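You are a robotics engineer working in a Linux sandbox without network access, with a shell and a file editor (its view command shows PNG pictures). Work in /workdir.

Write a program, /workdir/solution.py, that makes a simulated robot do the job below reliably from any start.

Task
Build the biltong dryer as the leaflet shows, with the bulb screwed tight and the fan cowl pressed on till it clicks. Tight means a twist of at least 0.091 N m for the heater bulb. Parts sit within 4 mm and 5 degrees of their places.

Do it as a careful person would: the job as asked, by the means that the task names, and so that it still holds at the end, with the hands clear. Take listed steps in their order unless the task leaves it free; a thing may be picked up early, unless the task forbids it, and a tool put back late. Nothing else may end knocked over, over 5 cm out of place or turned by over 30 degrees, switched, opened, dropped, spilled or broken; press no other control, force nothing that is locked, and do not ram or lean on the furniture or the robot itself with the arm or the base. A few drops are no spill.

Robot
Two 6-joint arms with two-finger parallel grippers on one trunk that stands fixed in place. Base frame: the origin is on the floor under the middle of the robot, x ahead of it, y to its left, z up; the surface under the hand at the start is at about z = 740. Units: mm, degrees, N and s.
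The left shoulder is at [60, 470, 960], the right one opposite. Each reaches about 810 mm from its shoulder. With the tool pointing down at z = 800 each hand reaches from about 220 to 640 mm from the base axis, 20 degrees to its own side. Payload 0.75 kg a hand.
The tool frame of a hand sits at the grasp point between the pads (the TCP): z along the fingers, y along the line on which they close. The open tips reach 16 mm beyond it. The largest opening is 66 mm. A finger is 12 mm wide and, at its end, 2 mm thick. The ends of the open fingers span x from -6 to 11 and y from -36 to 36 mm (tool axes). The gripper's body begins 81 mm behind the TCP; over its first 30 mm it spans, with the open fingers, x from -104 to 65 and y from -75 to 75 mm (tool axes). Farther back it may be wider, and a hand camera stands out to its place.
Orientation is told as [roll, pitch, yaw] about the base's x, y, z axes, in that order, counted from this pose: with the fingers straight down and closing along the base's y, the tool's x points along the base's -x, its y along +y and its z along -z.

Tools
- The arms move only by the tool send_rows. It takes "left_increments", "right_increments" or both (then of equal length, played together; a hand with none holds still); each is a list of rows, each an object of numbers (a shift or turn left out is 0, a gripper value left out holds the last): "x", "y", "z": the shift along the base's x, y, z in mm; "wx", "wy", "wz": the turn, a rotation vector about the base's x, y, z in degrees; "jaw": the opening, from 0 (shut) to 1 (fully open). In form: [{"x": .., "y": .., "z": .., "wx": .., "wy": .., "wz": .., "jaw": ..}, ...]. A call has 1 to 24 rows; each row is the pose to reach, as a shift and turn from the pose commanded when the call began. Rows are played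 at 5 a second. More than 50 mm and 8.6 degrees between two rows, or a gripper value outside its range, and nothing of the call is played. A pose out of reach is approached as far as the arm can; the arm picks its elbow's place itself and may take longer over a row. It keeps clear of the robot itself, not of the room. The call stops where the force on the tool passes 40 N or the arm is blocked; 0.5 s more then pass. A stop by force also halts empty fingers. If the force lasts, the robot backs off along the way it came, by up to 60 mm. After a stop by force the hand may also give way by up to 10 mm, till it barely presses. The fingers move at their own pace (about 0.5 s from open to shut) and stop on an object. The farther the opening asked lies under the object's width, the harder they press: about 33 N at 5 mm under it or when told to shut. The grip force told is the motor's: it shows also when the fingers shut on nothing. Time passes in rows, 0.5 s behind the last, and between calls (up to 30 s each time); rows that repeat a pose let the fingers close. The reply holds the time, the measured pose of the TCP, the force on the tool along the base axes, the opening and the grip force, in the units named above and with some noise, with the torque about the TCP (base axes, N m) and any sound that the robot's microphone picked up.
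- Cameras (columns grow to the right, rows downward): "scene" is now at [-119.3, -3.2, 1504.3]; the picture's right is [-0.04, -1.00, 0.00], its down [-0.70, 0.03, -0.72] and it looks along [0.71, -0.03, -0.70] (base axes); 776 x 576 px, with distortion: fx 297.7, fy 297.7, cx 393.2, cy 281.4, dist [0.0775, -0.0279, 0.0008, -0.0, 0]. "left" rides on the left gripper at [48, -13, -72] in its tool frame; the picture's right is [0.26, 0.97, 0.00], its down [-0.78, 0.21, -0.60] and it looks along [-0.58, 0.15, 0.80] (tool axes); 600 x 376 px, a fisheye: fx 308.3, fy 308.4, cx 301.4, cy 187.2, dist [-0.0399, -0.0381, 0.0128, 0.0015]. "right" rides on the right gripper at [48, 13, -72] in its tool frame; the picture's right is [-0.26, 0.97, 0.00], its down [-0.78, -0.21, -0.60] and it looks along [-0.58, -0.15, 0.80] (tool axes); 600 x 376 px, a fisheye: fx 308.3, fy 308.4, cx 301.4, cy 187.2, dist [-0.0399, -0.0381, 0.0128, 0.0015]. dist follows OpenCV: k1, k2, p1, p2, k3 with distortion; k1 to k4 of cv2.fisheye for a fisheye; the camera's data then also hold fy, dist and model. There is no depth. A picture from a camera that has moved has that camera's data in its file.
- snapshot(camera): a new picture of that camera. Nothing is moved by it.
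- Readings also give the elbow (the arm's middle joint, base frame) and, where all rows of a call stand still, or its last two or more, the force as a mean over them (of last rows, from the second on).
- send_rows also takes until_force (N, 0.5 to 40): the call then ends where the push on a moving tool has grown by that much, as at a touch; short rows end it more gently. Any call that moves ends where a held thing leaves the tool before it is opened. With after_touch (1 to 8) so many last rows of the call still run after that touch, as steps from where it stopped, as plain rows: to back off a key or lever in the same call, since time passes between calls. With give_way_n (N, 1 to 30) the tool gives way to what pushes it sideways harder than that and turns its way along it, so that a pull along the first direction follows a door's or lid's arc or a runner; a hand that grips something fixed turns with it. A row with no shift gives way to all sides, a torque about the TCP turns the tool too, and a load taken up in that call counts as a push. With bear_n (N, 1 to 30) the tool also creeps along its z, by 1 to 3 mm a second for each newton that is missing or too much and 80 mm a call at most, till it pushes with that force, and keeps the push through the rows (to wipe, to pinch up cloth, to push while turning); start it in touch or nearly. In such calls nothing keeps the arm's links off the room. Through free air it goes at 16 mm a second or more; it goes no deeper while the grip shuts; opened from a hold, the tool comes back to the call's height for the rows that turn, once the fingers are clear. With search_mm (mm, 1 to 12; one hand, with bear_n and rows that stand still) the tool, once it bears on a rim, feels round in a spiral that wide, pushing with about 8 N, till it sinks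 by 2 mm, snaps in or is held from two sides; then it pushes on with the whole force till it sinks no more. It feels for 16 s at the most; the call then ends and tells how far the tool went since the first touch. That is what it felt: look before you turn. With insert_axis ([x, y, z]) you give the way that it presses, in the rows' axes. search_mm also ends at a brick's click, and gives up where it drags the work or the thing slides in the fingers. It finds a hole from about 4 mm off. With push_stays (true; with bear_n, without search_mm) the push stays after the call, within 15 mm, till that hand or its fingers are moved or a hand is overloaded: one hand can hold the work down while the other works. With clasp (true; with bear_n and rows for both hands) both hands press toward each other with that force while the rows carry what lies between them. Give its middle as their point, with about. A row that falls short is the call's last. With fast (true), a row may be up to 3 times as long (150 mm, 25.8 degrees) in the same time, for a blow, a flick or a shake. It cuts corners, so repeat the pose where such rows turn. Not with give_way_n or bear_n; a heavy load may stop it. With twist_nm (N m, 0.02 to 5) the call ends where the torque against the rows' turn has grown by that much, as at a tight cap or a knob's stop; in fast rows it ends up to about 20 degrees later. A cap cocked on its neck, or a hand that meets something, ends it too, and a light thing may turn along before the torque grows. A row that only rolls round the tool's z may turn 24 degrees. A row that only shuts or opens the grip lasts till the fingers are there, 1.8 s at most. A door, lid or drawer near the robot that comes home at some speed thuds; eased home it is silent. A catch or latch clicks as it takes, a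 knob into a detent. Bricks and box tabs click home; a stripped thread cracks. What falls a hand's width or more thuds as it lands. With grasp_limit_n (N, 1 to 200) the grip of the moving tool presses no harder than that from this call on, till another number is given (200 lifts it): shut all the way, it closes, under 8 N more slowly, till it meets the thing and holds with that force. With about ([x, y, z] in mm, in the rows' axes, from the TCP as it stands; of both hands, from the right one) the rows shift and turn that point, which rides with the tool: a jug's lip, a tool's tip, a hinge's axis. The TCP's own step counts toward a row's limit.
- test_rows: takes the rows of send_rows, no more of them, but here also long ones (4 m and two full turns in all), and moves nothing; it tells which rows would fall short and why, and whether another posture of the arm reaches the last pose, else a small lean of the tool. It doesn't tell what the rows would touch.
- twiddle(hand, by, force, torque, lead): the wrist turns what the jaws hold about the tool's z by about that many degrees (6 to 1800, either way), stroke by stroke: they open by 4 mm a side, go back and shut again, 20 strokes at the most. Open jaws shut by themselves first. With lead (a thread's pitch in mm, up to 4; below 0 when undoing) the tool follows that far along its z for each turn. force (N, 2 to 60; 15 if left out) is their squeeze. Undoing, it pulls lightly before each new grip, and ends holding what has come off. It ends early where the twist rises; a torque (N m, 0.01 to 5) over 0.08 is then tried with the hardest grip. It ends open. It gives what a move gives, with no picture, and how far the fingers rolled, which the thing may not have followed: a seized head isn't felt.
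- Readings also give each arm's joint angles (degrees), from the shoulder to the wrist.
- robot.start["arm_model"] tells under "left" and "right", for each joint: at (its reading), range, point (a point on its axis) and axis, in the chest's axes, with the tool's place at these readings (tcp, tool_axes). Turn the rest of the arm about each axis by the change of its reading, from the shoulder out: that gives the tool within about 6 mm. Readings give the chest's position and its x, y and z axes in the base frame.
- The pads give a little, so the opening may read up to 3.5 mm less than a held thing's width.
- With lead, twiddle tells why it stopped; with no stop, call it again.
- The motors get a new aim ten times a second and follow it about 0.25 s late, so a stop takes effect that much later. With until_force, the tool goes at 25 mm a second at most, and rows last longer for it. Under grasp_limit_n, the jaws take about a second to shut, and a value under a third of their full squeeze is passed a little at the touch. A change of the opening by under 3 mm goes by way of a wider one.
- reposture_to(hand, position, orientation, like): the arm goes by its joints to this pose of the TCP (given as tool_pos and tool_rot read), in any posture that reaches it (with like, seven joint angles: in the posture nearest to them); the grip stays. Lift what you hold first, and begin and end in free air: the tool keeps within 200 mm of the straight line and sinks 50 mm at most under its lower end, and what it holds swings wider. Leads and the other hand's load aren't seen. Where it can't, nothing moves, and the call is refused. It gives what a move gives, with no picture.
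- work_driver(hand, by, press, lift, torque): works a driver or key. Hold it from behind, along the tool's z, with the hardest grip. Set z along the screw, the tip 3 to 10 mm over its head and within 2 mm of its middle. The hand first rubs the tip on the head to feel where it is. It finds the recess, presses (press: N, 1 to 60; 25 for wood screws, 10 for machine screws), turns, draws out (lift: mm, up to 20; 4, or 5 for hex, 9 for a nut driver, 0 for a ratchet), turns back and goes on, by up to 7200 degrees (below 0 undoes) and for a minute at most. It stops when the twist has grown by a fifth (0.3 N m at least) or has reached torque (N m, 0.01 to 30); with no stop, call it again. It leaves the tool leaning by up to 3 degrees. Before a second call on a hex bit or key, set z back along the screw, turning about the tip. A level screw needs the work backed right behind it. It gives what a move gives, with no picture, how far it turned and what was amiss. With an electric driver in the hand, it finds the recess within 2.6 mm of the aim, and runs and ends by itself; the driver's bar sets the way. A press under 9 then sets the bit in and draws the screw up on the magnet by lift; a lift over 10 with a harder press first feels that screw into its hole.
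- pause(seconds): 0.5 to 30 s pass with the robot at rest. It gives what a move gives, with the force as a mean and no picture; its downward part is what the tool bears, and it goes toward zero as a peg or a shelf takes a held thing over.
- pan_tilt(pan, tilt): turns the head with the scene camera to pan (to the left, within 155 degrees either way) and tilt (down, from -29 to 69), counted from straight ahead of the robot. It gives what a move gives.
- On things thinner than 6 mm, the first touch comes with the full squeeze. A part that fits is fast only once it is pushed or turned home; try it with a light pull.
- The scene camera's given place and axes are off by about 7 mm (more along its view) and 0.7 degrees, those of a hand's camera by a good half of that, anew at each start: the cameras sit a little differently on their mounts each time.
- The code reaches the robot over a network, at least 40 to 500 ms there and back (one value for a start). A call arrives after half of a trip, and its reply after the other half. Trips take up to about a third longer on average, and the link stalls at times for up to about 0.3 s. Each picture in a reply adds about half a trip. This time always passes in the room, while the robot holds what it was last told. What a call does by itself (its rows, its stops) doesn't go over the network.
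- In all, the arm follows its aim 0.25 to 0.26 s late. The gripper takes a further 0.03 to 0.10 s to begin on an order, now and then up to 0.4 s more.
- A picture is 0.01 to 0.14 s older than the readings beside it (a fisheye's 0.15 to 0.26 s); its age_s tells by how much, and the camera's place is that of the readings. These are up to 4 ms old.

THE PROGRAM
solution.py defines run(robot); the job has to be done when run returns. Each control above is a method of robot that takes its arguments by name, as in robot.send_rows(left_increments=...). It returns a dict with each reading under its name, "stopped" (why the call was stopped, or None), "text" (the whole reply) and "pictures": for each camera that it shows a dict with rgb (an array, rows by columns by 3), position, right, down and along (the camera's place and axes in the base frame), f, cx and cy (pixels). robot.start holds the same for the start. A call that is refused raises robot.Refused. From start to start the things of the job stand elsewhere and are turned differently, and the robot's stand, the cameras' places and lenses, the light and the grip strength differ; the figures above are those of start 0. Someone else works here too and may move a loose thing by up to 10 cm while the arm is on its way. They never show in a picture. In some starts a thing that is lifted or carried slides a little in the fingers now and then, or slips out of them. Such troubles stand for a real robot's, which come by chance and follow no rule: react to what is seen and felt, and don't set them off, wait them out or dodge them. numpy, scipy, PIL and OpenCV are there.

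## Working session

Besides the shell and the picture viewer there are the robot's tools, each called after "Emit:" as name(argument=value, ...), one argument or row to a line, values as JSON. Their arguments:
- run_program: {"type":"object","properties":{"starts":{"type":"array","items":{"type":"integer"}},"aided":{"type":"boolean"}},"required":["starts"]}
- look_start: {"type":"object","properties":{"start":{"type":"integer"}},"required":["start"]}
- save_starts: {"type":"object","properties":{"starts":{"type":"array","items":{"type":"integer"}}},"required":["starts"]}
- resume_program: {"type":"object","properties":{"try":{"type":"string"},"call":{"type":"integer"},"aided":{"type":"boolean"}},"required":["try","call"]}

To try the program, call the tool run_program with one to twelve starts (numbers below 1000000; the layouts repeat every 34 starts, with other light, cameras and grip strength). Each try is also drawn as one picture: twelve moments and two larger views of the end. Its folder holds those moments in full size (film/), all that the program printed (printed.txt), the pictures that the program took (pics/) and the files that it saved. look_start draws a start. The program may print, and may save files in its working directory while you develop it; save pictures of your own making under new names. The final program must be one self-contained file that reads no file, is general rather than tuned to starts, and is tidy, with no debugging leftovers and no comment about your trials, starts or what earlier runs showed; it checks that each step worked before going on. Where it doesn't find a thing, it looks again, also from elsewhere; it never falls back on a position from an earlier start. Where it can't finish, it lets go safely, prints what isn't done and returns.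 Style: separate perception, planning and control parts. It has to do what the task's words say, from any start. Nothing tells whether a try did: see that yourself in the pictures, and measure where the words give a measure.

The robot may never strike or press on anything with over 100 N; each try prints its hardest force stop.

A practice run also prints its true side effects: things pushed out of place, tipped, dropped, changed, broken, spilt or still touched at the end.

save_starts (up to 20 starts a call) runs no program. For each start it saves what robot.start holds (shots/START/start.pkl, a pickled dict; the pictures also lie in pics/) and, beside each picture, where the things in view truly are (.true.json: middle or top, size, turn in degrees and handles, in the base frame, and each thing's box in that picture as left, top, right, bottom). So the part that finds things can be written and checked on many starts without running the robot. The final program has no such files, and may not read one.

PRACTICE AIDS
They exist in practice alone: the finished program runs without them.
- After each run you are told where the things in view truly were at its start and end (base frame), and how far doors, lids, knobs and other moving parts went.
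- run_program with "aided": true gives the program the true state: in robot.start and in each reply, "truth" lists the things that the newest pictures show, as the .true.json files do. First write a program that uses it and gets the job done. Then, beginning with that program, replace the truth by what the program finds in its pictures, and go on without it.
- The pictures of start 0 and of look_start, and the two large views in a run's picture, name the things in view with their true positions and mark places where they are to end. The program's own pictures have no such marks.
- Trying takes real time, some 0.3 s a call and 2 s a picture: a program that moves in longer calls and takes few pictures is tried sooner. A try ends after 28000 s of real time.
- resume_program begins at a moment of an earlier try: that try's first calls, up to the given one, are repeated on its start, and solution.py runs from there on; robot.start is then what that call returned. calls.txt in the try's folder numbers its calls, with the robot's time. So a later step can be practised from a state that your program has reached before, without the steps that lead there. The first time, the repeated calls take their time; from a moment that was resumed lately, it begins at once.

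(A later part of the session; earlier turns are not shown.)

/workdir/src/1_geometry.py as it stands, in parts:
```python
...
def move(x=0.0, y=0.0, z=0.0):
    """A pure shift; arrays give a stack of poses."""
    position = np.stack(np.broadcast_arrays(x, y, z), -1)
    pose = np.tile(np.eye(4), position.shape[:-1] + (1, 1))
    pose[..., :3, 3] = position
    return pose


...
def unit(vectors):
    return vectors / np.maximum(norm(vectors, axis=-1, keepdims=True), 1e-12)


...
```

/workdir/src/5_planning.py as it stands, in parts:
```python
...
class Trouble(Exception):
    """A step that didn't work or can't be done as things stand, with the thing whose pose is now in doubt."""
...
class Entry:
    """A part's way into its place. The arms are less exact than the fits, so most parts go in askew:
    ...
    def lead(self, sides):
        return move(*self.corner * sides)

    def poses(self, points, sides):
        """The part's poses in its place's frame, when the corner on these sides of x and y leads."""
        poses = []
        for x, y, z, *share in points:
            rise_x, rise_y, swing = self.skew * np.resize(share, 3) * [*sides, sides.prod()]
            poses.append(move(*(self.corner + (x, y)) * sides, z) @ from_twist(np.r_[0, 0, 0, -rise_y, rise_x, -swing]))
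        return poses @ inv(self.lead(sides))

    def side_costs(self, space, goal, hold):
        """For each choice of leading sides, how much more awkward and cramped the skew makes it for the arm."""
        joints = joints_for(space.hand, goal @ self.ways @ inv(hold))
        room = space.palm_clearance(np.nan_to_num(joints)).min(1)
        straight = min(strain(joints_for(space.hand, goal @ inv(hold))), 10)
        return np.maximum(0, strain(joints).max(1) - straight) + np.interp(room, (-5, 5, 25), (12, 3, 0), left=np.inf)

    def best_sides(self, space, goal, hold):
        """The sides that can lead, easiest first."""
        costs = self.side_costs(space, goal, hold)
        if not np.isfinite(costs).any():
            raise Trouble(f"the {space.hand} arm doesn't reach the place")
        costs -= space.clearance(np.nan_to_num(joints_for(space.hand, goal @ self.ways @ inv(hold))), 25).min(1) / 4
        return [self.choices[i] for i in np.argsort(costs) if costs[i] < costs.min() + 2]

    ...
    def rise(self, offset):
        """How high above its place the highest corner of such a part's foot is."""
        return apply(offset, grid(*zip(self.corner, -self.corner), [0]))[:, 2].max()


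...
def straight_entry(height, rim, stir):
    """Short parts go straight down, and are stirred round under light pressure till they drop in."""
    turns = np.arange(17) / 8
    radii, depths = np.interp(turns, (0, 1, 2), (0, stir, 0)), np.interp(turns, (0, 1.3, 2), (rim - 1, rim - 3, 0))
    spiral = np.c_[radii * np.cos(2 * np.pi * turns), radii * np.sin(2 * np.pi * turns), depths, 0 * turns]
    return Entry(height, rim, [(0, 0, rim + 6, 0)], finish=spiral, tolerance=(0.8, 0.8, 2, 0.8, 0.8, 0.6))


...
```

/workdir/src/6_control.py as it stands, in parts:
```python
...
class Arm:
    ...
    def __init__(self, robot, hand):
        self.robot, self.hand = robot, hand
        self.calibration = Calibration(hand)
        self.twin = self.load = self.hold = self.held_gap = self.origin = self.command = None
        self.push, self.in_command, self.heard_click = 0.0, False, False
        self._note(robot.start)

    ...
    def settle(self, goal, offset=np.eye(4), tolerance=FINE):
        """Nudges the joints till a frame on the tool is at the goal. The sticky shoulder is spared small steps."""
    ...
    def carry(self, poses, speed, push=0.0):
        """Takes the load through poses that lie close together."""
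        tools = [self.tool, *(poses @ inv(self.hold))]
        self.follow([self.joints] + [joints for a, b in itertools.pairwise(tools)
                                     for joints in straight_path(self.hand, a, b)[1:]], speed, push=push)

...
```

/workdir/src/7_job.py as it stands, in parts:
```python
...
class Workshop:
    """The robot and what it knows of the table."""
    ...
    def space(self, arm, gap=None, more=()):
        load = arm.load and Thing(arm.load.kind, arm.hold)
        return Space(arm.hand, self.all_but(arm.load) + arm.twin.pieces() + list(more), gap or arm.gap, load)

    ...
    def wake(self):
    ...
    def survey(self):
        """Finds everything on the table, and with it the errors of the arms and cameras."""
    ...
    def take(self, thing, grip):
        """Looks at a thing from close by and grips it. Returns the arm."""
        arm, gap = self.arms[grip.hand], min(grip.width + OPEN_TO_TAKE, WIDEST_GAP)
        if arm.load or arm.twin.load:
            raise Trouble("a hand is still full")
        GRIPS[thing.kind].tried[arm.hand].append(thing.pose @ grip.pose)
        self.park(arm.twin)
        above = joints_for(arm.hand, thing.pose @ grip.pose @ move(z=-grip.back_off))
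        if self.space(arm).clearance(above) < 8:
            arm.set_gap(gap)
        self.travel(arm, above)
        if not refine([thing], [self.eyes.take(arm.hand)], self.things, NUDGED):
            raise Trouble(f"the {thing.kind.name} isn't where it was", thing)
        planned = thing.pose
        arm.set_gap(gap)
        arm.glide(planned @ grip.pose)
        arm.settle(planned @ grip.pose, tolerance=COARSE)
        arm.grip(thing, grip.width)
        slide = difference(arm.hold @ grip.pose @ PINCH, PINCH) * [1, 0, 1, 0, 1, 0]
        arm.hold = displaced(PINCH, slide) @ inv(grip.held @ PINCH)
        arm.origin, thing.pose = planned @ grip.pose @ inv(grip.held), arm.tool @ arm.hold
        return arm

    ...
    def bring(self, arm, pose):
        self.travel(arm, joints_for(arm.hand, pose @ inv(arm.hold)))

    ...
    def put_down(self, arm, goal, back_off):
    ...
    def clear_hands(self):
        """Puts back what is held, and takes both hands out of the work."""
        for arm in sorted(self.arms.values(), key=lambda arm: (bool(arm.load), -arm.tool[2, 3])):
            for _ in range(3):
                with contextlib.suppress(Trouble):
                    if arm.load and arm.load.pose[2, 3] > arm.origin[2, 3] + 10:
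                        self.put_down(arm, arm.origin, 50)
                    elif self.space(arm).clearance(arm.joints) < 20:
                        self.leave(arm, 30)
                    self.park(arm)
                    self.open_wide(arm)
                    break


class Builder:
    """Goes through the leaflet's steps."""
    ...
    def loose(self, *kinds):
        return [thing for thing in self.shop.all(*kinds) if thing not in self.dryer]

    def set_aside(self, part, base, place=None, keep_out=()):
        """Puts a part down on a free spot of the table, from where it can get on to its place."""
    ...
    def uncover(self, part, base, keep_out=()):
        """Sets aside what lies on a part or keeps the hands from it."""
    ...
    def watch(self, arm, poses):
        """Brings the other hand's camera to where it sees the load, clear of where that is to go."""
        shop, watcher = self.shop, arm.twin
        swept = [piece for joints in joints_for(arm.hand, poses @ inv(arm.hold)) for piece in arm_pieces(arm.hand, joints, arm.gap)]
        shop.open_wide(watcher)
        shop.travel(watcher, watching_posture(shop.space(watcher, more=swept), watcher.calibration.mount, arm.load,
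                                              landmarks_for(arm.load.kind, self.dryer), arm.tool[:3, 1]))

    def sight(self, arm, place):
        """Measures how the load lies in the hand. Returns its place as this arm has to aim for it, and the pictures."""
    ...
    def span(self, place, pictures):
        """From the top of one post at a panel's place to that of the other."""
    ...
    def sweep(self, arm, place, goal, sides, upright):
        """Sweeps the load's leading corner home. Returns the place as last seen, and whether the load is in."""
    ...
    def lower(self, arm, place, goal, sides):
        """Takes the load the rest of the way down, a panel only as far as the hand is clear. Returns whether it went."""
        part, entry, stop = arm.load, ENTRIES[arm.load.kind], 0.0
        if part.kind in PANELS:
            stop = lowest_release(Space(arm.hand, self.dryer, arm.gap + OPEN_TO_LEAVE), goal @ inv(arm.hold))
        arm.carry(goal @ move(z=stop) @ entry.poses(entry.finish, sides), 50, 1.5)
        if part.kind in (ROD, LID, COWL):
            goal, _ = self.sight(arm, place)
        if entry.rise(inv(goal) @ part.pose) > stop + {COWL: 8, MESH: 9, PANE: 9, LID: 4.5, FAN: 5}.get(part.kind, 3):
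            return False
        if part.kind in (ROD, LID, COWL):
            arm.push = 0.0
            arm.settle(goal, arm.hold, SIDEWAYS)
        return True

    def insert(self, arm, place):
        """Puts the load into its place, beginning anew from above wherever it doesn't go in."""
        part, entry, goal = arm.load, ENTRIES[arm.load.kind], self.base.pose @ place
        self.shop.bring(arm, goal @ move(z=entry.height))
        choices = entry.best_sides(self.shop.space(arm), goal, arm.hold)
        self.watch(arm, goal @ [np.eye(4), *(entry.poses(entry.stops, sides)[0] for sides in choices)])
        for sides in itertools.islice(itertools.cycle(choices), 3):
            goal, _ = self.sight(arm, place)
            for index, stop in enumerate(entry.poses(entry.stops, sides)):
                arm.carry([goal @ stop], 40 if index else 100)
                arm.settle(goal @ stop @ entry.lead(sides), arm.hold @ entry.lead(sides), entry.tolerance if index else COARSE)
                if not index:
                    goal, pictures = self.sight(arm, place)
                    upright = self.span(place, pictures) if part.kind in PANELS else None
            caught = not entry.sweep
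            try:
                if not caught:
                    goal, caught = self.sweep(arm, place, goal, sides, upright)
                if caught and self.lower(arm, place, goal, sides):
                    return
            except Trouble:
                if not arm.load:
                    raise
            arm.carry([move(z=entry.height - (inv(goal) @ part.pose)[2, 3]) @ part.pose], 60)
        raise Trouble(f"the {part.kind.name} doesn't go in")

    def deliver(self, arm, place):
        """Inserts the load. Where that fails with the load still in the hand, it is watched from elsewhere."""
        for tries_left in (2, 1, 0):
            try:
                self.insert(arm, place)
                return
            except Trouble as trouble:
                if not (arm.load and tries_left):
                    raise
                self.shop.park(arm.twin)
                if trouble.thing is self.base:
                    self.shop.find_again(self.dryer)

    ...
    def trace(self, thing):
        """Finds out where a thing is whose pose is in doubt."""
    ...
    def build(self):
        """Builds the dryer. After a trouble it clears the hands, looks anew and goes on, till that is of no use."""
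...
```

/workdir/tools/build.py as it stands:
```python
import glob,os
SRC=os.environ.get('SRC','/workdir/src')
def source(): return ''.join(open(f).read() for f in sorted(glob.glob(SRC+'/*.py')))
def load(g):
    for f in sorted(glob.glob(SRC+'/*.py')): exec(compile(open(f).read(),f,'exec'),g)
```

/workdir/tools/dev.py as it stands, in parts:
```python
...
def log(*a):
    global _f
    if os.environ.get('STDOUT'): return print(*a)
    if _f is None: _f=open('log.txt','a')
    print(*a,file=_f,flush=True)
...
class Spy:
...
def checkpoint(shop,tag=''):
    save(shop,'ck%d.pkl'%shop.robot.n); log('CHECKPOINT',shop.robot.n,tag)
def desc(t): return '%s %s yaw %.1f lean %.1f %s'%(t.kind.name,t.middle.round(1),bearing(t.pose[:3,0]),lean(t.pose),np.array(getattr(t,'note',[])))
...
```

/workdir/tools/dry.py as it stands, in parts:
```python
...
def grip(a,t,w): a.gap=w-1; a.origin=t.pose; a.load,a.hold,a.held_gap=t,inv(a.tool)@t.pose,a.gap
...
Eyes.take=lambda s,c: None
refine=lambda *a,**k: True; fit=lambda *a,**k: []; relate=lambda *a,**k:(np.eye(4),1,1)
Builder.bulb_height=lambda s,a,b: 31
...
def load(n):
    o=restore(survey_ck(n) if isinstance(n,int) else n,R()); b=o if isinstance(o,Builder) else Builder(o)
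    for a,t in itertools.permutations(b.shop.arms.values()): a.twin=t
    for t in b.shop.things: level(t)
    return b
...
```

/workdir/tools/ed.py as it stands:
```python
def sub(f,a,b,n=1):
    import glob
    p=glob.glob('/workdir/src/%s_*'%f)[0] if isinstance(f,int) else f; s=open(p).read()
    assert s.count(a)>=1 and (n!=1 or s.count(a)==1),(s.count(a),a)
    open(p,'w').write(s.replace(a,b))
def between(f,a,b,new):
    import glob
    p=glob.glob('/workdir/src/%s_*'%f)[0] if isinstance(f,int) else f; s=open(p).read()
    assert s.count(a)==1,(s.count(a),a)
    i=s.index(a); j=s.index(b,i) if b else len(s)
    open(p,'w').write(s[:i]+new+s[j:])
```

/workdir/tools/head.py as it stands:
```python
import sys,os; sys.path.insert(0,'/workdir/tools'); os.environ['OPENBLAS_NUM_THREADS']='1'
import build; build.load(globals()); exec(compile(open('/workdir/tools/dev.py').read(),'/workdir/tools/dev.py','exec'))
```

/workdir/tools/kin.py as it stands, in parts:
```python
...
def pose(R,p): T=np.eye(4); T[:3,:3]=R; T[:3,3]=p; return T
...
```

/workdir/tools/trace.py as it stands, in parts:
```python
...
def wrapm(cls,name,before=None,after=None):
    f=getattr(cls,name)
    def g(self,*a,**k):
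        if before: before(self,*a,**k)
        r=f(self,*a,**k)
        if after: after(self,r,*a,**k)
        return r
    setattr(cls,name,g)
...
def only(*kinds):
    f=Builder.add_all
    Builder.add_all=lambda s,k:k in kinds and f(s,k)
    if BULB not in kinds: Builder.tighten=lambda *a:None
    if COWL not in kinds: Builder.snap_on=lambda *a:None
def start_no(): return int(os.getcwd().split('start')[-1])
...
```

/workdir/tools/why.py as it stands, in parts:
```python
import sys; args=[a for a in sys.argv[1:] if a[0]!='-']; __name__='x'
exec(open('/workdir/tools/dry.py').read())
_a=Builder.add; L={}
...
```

```bash
cd /workdir; cat > /tmp/w/e.py <<'E'
exec(open('/workdir/tools/ed.py').read())
sub(7,'arm.origin, thing.pose = planned @','arm.refuge, thing.pose = planned @')
sub(7,'self.put_down(arm, arm.origin, 50)','self.put_down(arm, arm.refuge, 50)')
sub(6,'self.origin = self.command = None','self.origin = self.refuge = self.command = None')
between(7,'    def insert(self','    def deliver(','''    def attempt(self, arm, place, sides):
        """Tries once to put the load in from above, with these sides leading. Returns whether it went in."""
        part, entry = arm.load, ENTRIES[arm.load.kind]
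        goal, _ = self.sight(arm, place)
        for index, stop in enumerate(entry.poses(entry.stops, sides)):
            arm.carry([goal @ stop], 40 if index else 100)
            arm.settle(goal @ stop @ entry.lead(sides), arm.hold @ entry.lead(sides), entry.tolerance if index else COARSE)
            if not index:
                goal, pictures = self.sight(arm, place)
                upright = self.span(place, pictures) if part.kind in PANELS else None
        try:
            goal, caught = self.sweep(arm, place, goal, sides, upright) if entry.sweep else (goal, True)
            return caught and self.lower(arm, place, goal, sides)
        except Trouble:
            if not arm.load:
                raise
            return False

    def insert(self, arm, place):
        """Puts the load into its place, beginning anew from above wherever it doesn't go in."""
        part, entry, goal = arm.load, ENTRIES[arm.load.kind], self.base.pose @ place
        self.shop.bring(arm, goal @ move(z=entry.height))
        choices = entry.best_sides(self.shop.space(arm), goal, arm.hold)
        self.watch(arm, goal @ [np.eye(4), *(entry.poses(entry.stops, sides)[0] for sides in choices)])
        for sides in itertools.islice(itertools.cycle(choices), 3):
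            if self.attempt(arm, place, sides):
                return
            arm.carry([move(z=entry.height - (inv(goal) @ part.pose)[2, 3]) @ part.pose], 60)
        raise Trouble(f"the {part.kind.name} doesn't go in")

''')
sub(7,'''        if part.kind in (ROD, LID, COWL):
            goal, _ = self.sight(arm, place)''','''        if part.kind in (DISH, ROD, LID, COWL):
            goal, _ = self.sight(arm, place)''')
sub('/workdir/tools/dry.py','refine=lambda *a,**k: True;','find_in_hand=lambda *a: None; refine=lambda *a,**k: True;')
E
python /tmp/w/e.py
cat > tools/inject.py <<'E'
# development only: lets held things drop, to practise the recovery
RNG=np.random.default_rng(start_no()); DROP={}; DROPPED=[]
def inject(which):
    def arm_drop(s,r,thing,grip):
        DROP.clear()
        if thing not in DROPPED and which(thing): DROP.update(hand=grip.hand,rows=int(RNG.integers(9,42)),thing=thing,arm=r)
    wrapm(Workshop,'take',None,arm_drop)
    get=Spy.__getattr__
    def send_rows(s,**kw):
        key=DROP.get('hand','')+'_increments'
        if key in kw and DROP['arm'].load:
            rows=kw[key]
            if DROP['rows']<len(rows):
                rows=rows[:DROP['rows']+1]; j=min(1,(DROP['arm'].gap+9)/66)
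                kw[key]=rows[:19]+[dict(rows[:19][-1],jaw=j)]*3+[dict(rows[:19][-1],jaw=0)]*2
                DROPPED.append(DROP['thing']); log('INJECT',desc(DROP['thing'])); DROP.clear()
                rep=get(s,'send_rows')(**kw); rep['stopped']='injected'; return rep
            DROP['rows']-=len(rows)
        return get(s,'send_rows')(**kw)
    Spy.send_rows=send_rows
def truth_near(shop,t):
    T=shop.robot.truth or []; w=t.kind.name.split()[-1]
    T=[x for x in T if w in x['name'] and 'stand' not in x['name'] and 'rack' not in x['name'] and not(w=='fan' and 'cowl' in x['name'])]
    x=min(T,key=lambda x:norm(np.array(x['centre'])-t.middle),default=None)
    return x and '%s yaw %s tilt %s'%(x['centre'],x.get('yaw'),x.get('tilt'))
wrapm(Workshop,'find_again',None,lambda s,r,g,*a:log('  TRUTH',truth_near(s,g[0])))
E
cat > solution.py <<'E'
exec(open('/workdir/tools/head.py').read()); exec(open('/workdir/tools/trace.py').read()); exec(open('/workdir/tools/inject.py').read())
MINUTES=42
P=dict(corner=(10,10),push=1.5,play=3.0)
VAR={POST:dict(
  V0=ENTRIES[POST],
  V1=Entry(42,24,[(-5,-5,29,1)],[(-5,-5,22,1),(5,5,21,1)],[(6,6,21,1),(6,6,20.5,0),(2,2,12,0),(0,0,0,0)],skew=(11.5,11.5,0),**P),
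  V3=Entry(42,24,[(-5,-5,29,1),(-4,-4,22,1),(1.5,1.5,21,1),(1.5,1.5,21,.5)],(),[(2,2,20,.1),(1,1,13,0),(0,0,0,0)],skew=(11.5,11.5,0),tolerance=(1.5,1.5,1,.8,.8,.5),**P),
  V2=Entry(42,24,[(-5,-5,29,1,1,0)],[(-5,-5,22,1,1,0),(5,5,21,1,1,0)],[(6,6,21,.85,.85,.7),(6,6,21,.6,.6,-1),(6,6,21,.35,.35,1),(6,6,20.5,.15,.15,-.7),(5,5,19,0),(2,2,12,0),(0,0,0,0)],skew=(11.5,11.5,3.5),**P)),
 DISH:dict(
  D1=straight_entry(28,3.5,3.5),
  D2=Entry(28,4.5,[(-3,-3,9,1),(-3,-3,1.5,1),(1.5,1.5,1.5,1),(1.5,1.5,1.5,0)],corner=(22.7,37.2),skew=(8,5,0),tolerance=(.8,.8,.9,.8,.8,.5)),
  D0=ENTRIES[DISH])}
_ins=Builder.insert; CNT=[0]
wrapm(Builder,'sight',lambda *a:CNT.__setitem__(0,CNT[0]+1))
def bench(s,arm,place):
    part,goal=arm.load,s.base.pose@place; e0=ENTRIES[part.kind]
    if not getattr(part,'benched',0):
        part.benched=1
        s.shop.bring(arm,goal@move(z=e0.height)); costs=e0.side_costs(s.shop.space(arm),goal,arm.hold)
        out=lambda c: unit((goal[:3,3]-SHOULDER[arm.hand])[:2])@goal[:2,:2]@unit(c)
        ch=sorted([c for c,k in zip(e0.choices,costs) if k<costs.min()+6],key=out); ch=[ch[0],ch[-1]]
        s.watch(arm,goal@[np.eye(4),*(e0.poses(e0.stops,c)[0] for c in ch)])
        for c in ch:
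            for name,e in VAR[part.kind].items():
                ENTRIES[part.kind]=e; CNT[0]=0; n=s.shop.robot.n; log('TRY',name,c)
                ok=s.attempt(arm,place,c); k=CNT[0]; more=''
                if part.kind is DISH:
                    g,_=s.sight(arm,place); more='rise %.1f '%e0.rise(inv(g)@part.pose)+str(truth_near(s.shop,part))
                log('BENCH',name,'out %.1f'%out(c),'ok',int(ok),'sights',k,'calls',s.shop.robot.n-n,'at',n,more)
                arm.carry([move(z=e.height-(inv(goal)@part.pose)[2,3])@part.pose],60)
    _ins(s,arm,place)
def aside_all(s):
    for k in (ROD,FAN,COWL,LID):
        for p in s.loose(k)[:1]:
            if not getattr(p,'done',0): s.uncover(p,s.base.pose); s.set_aside(p,s.base.pose); p.done=1
@guarded
def run(robot):
    shop=Workshop(Spy(robot)); shop.wake(); shop.survey(); checkpoint(shop,'survey')
    b=Builder(shop); n=start_no()
    if n in (68,73,74,91,95): only(POST); Builder.insert=bench; Builder.bring_forward=lambda s:None
    elif n in (102,103): only(DISH,POST); Builder.insert=bench; Builder.bring_forward=lambda s:None
    elif n in (104,105):
        only(BULB,DISH,SHIELD); Builder.tighten=lambda *a:None; inject(lambda t:t.kind is not BASE); wrapm(Builder,'go_on',None,lambda s,r:aside_all(s))
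    else: only(POST,MESH,PANE); Builder.bring_forward=lambda s:None; inject(lambda t:t.kind in (POST,MESH,PANE))
    b.build(); shop.clear_hands(); log('DONE')
E
(python tools/dry.py 5 0 6 > /tmp/w/dry1.txt 2>&1 &  python tools/dry.py 23 27 12 > /tmp/w/dry2.txt 2>&1; wait); cat /tmp/w/dry[12].txt; cd /tmp/w; mkdir -p x_start1; cd x_start1; STDOUT=1 python /workdir/solution.py
```

```text
5 35s cowl>0 rod>2 rod>0 @357,59,-9 bulbR1 dishR6 dishL8 shieR1 postR5 postR2 postR1 postR1 meshL0 meshL4 paneL1 paneL4 rodL0 rodL1 rodR5 lidL0 fanR5 cowlL2
0 34s cowl>0 dish>2 @364,18,76 bulbR1 dishR5 dishL5 shieR1 postR1 postR1 postR3 postR4 meshL2 meshL12 paneL6 paneL7 rodR3 rodR8 rod>13 rodR7 lidL1 fanR4 cowlL2
6 31s cowl>0 @342,91,86 bulbR1 dishR7 rod>3 dishL8 shieR1 postR3 postR1 postL8 postR11 meshL0 meshL2 paneL0 paneL1 rodL0 rodR3 rodL4 lidL1 fanR5 cowlL1
23 37s @362,48,76 bulb>11 bulbR3 dishR7 dishL9 shieR1 postR2 postR1 postR4 postR5 meshL0 meshL7 paneL0 paneL2 rodL3 rodL5 rodL6 lidL1 fanR4 cowlL2
27 34s cowl>0 dish>1 @355,90,-3 bulbR11 dishL4 rod>3 dishR8 shieR2 postL5 postR2 postR1 postR2 meshL0 meshL2 paneL1 paneL4 rodL0 rodR3 rodL6 lidL0 fanR5 cowlL1
12 33s lid>0 cowl>0 dish>1 @401,54,77 post>0 bulbR5 dishL5 dishR6 shieR1 postL2 postR4 postR0 postR1 meshL1 meshL7 paneL2 paneL5 rodL10 rodR12 rod>19 rodR3 lidL1 fanR5 cowlL2
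```

```bash
cd /workdir; cp -r src /tmp/w/src_041; cp solution.py /tmp/w/sol_041.py
```

```text
(no output)
```

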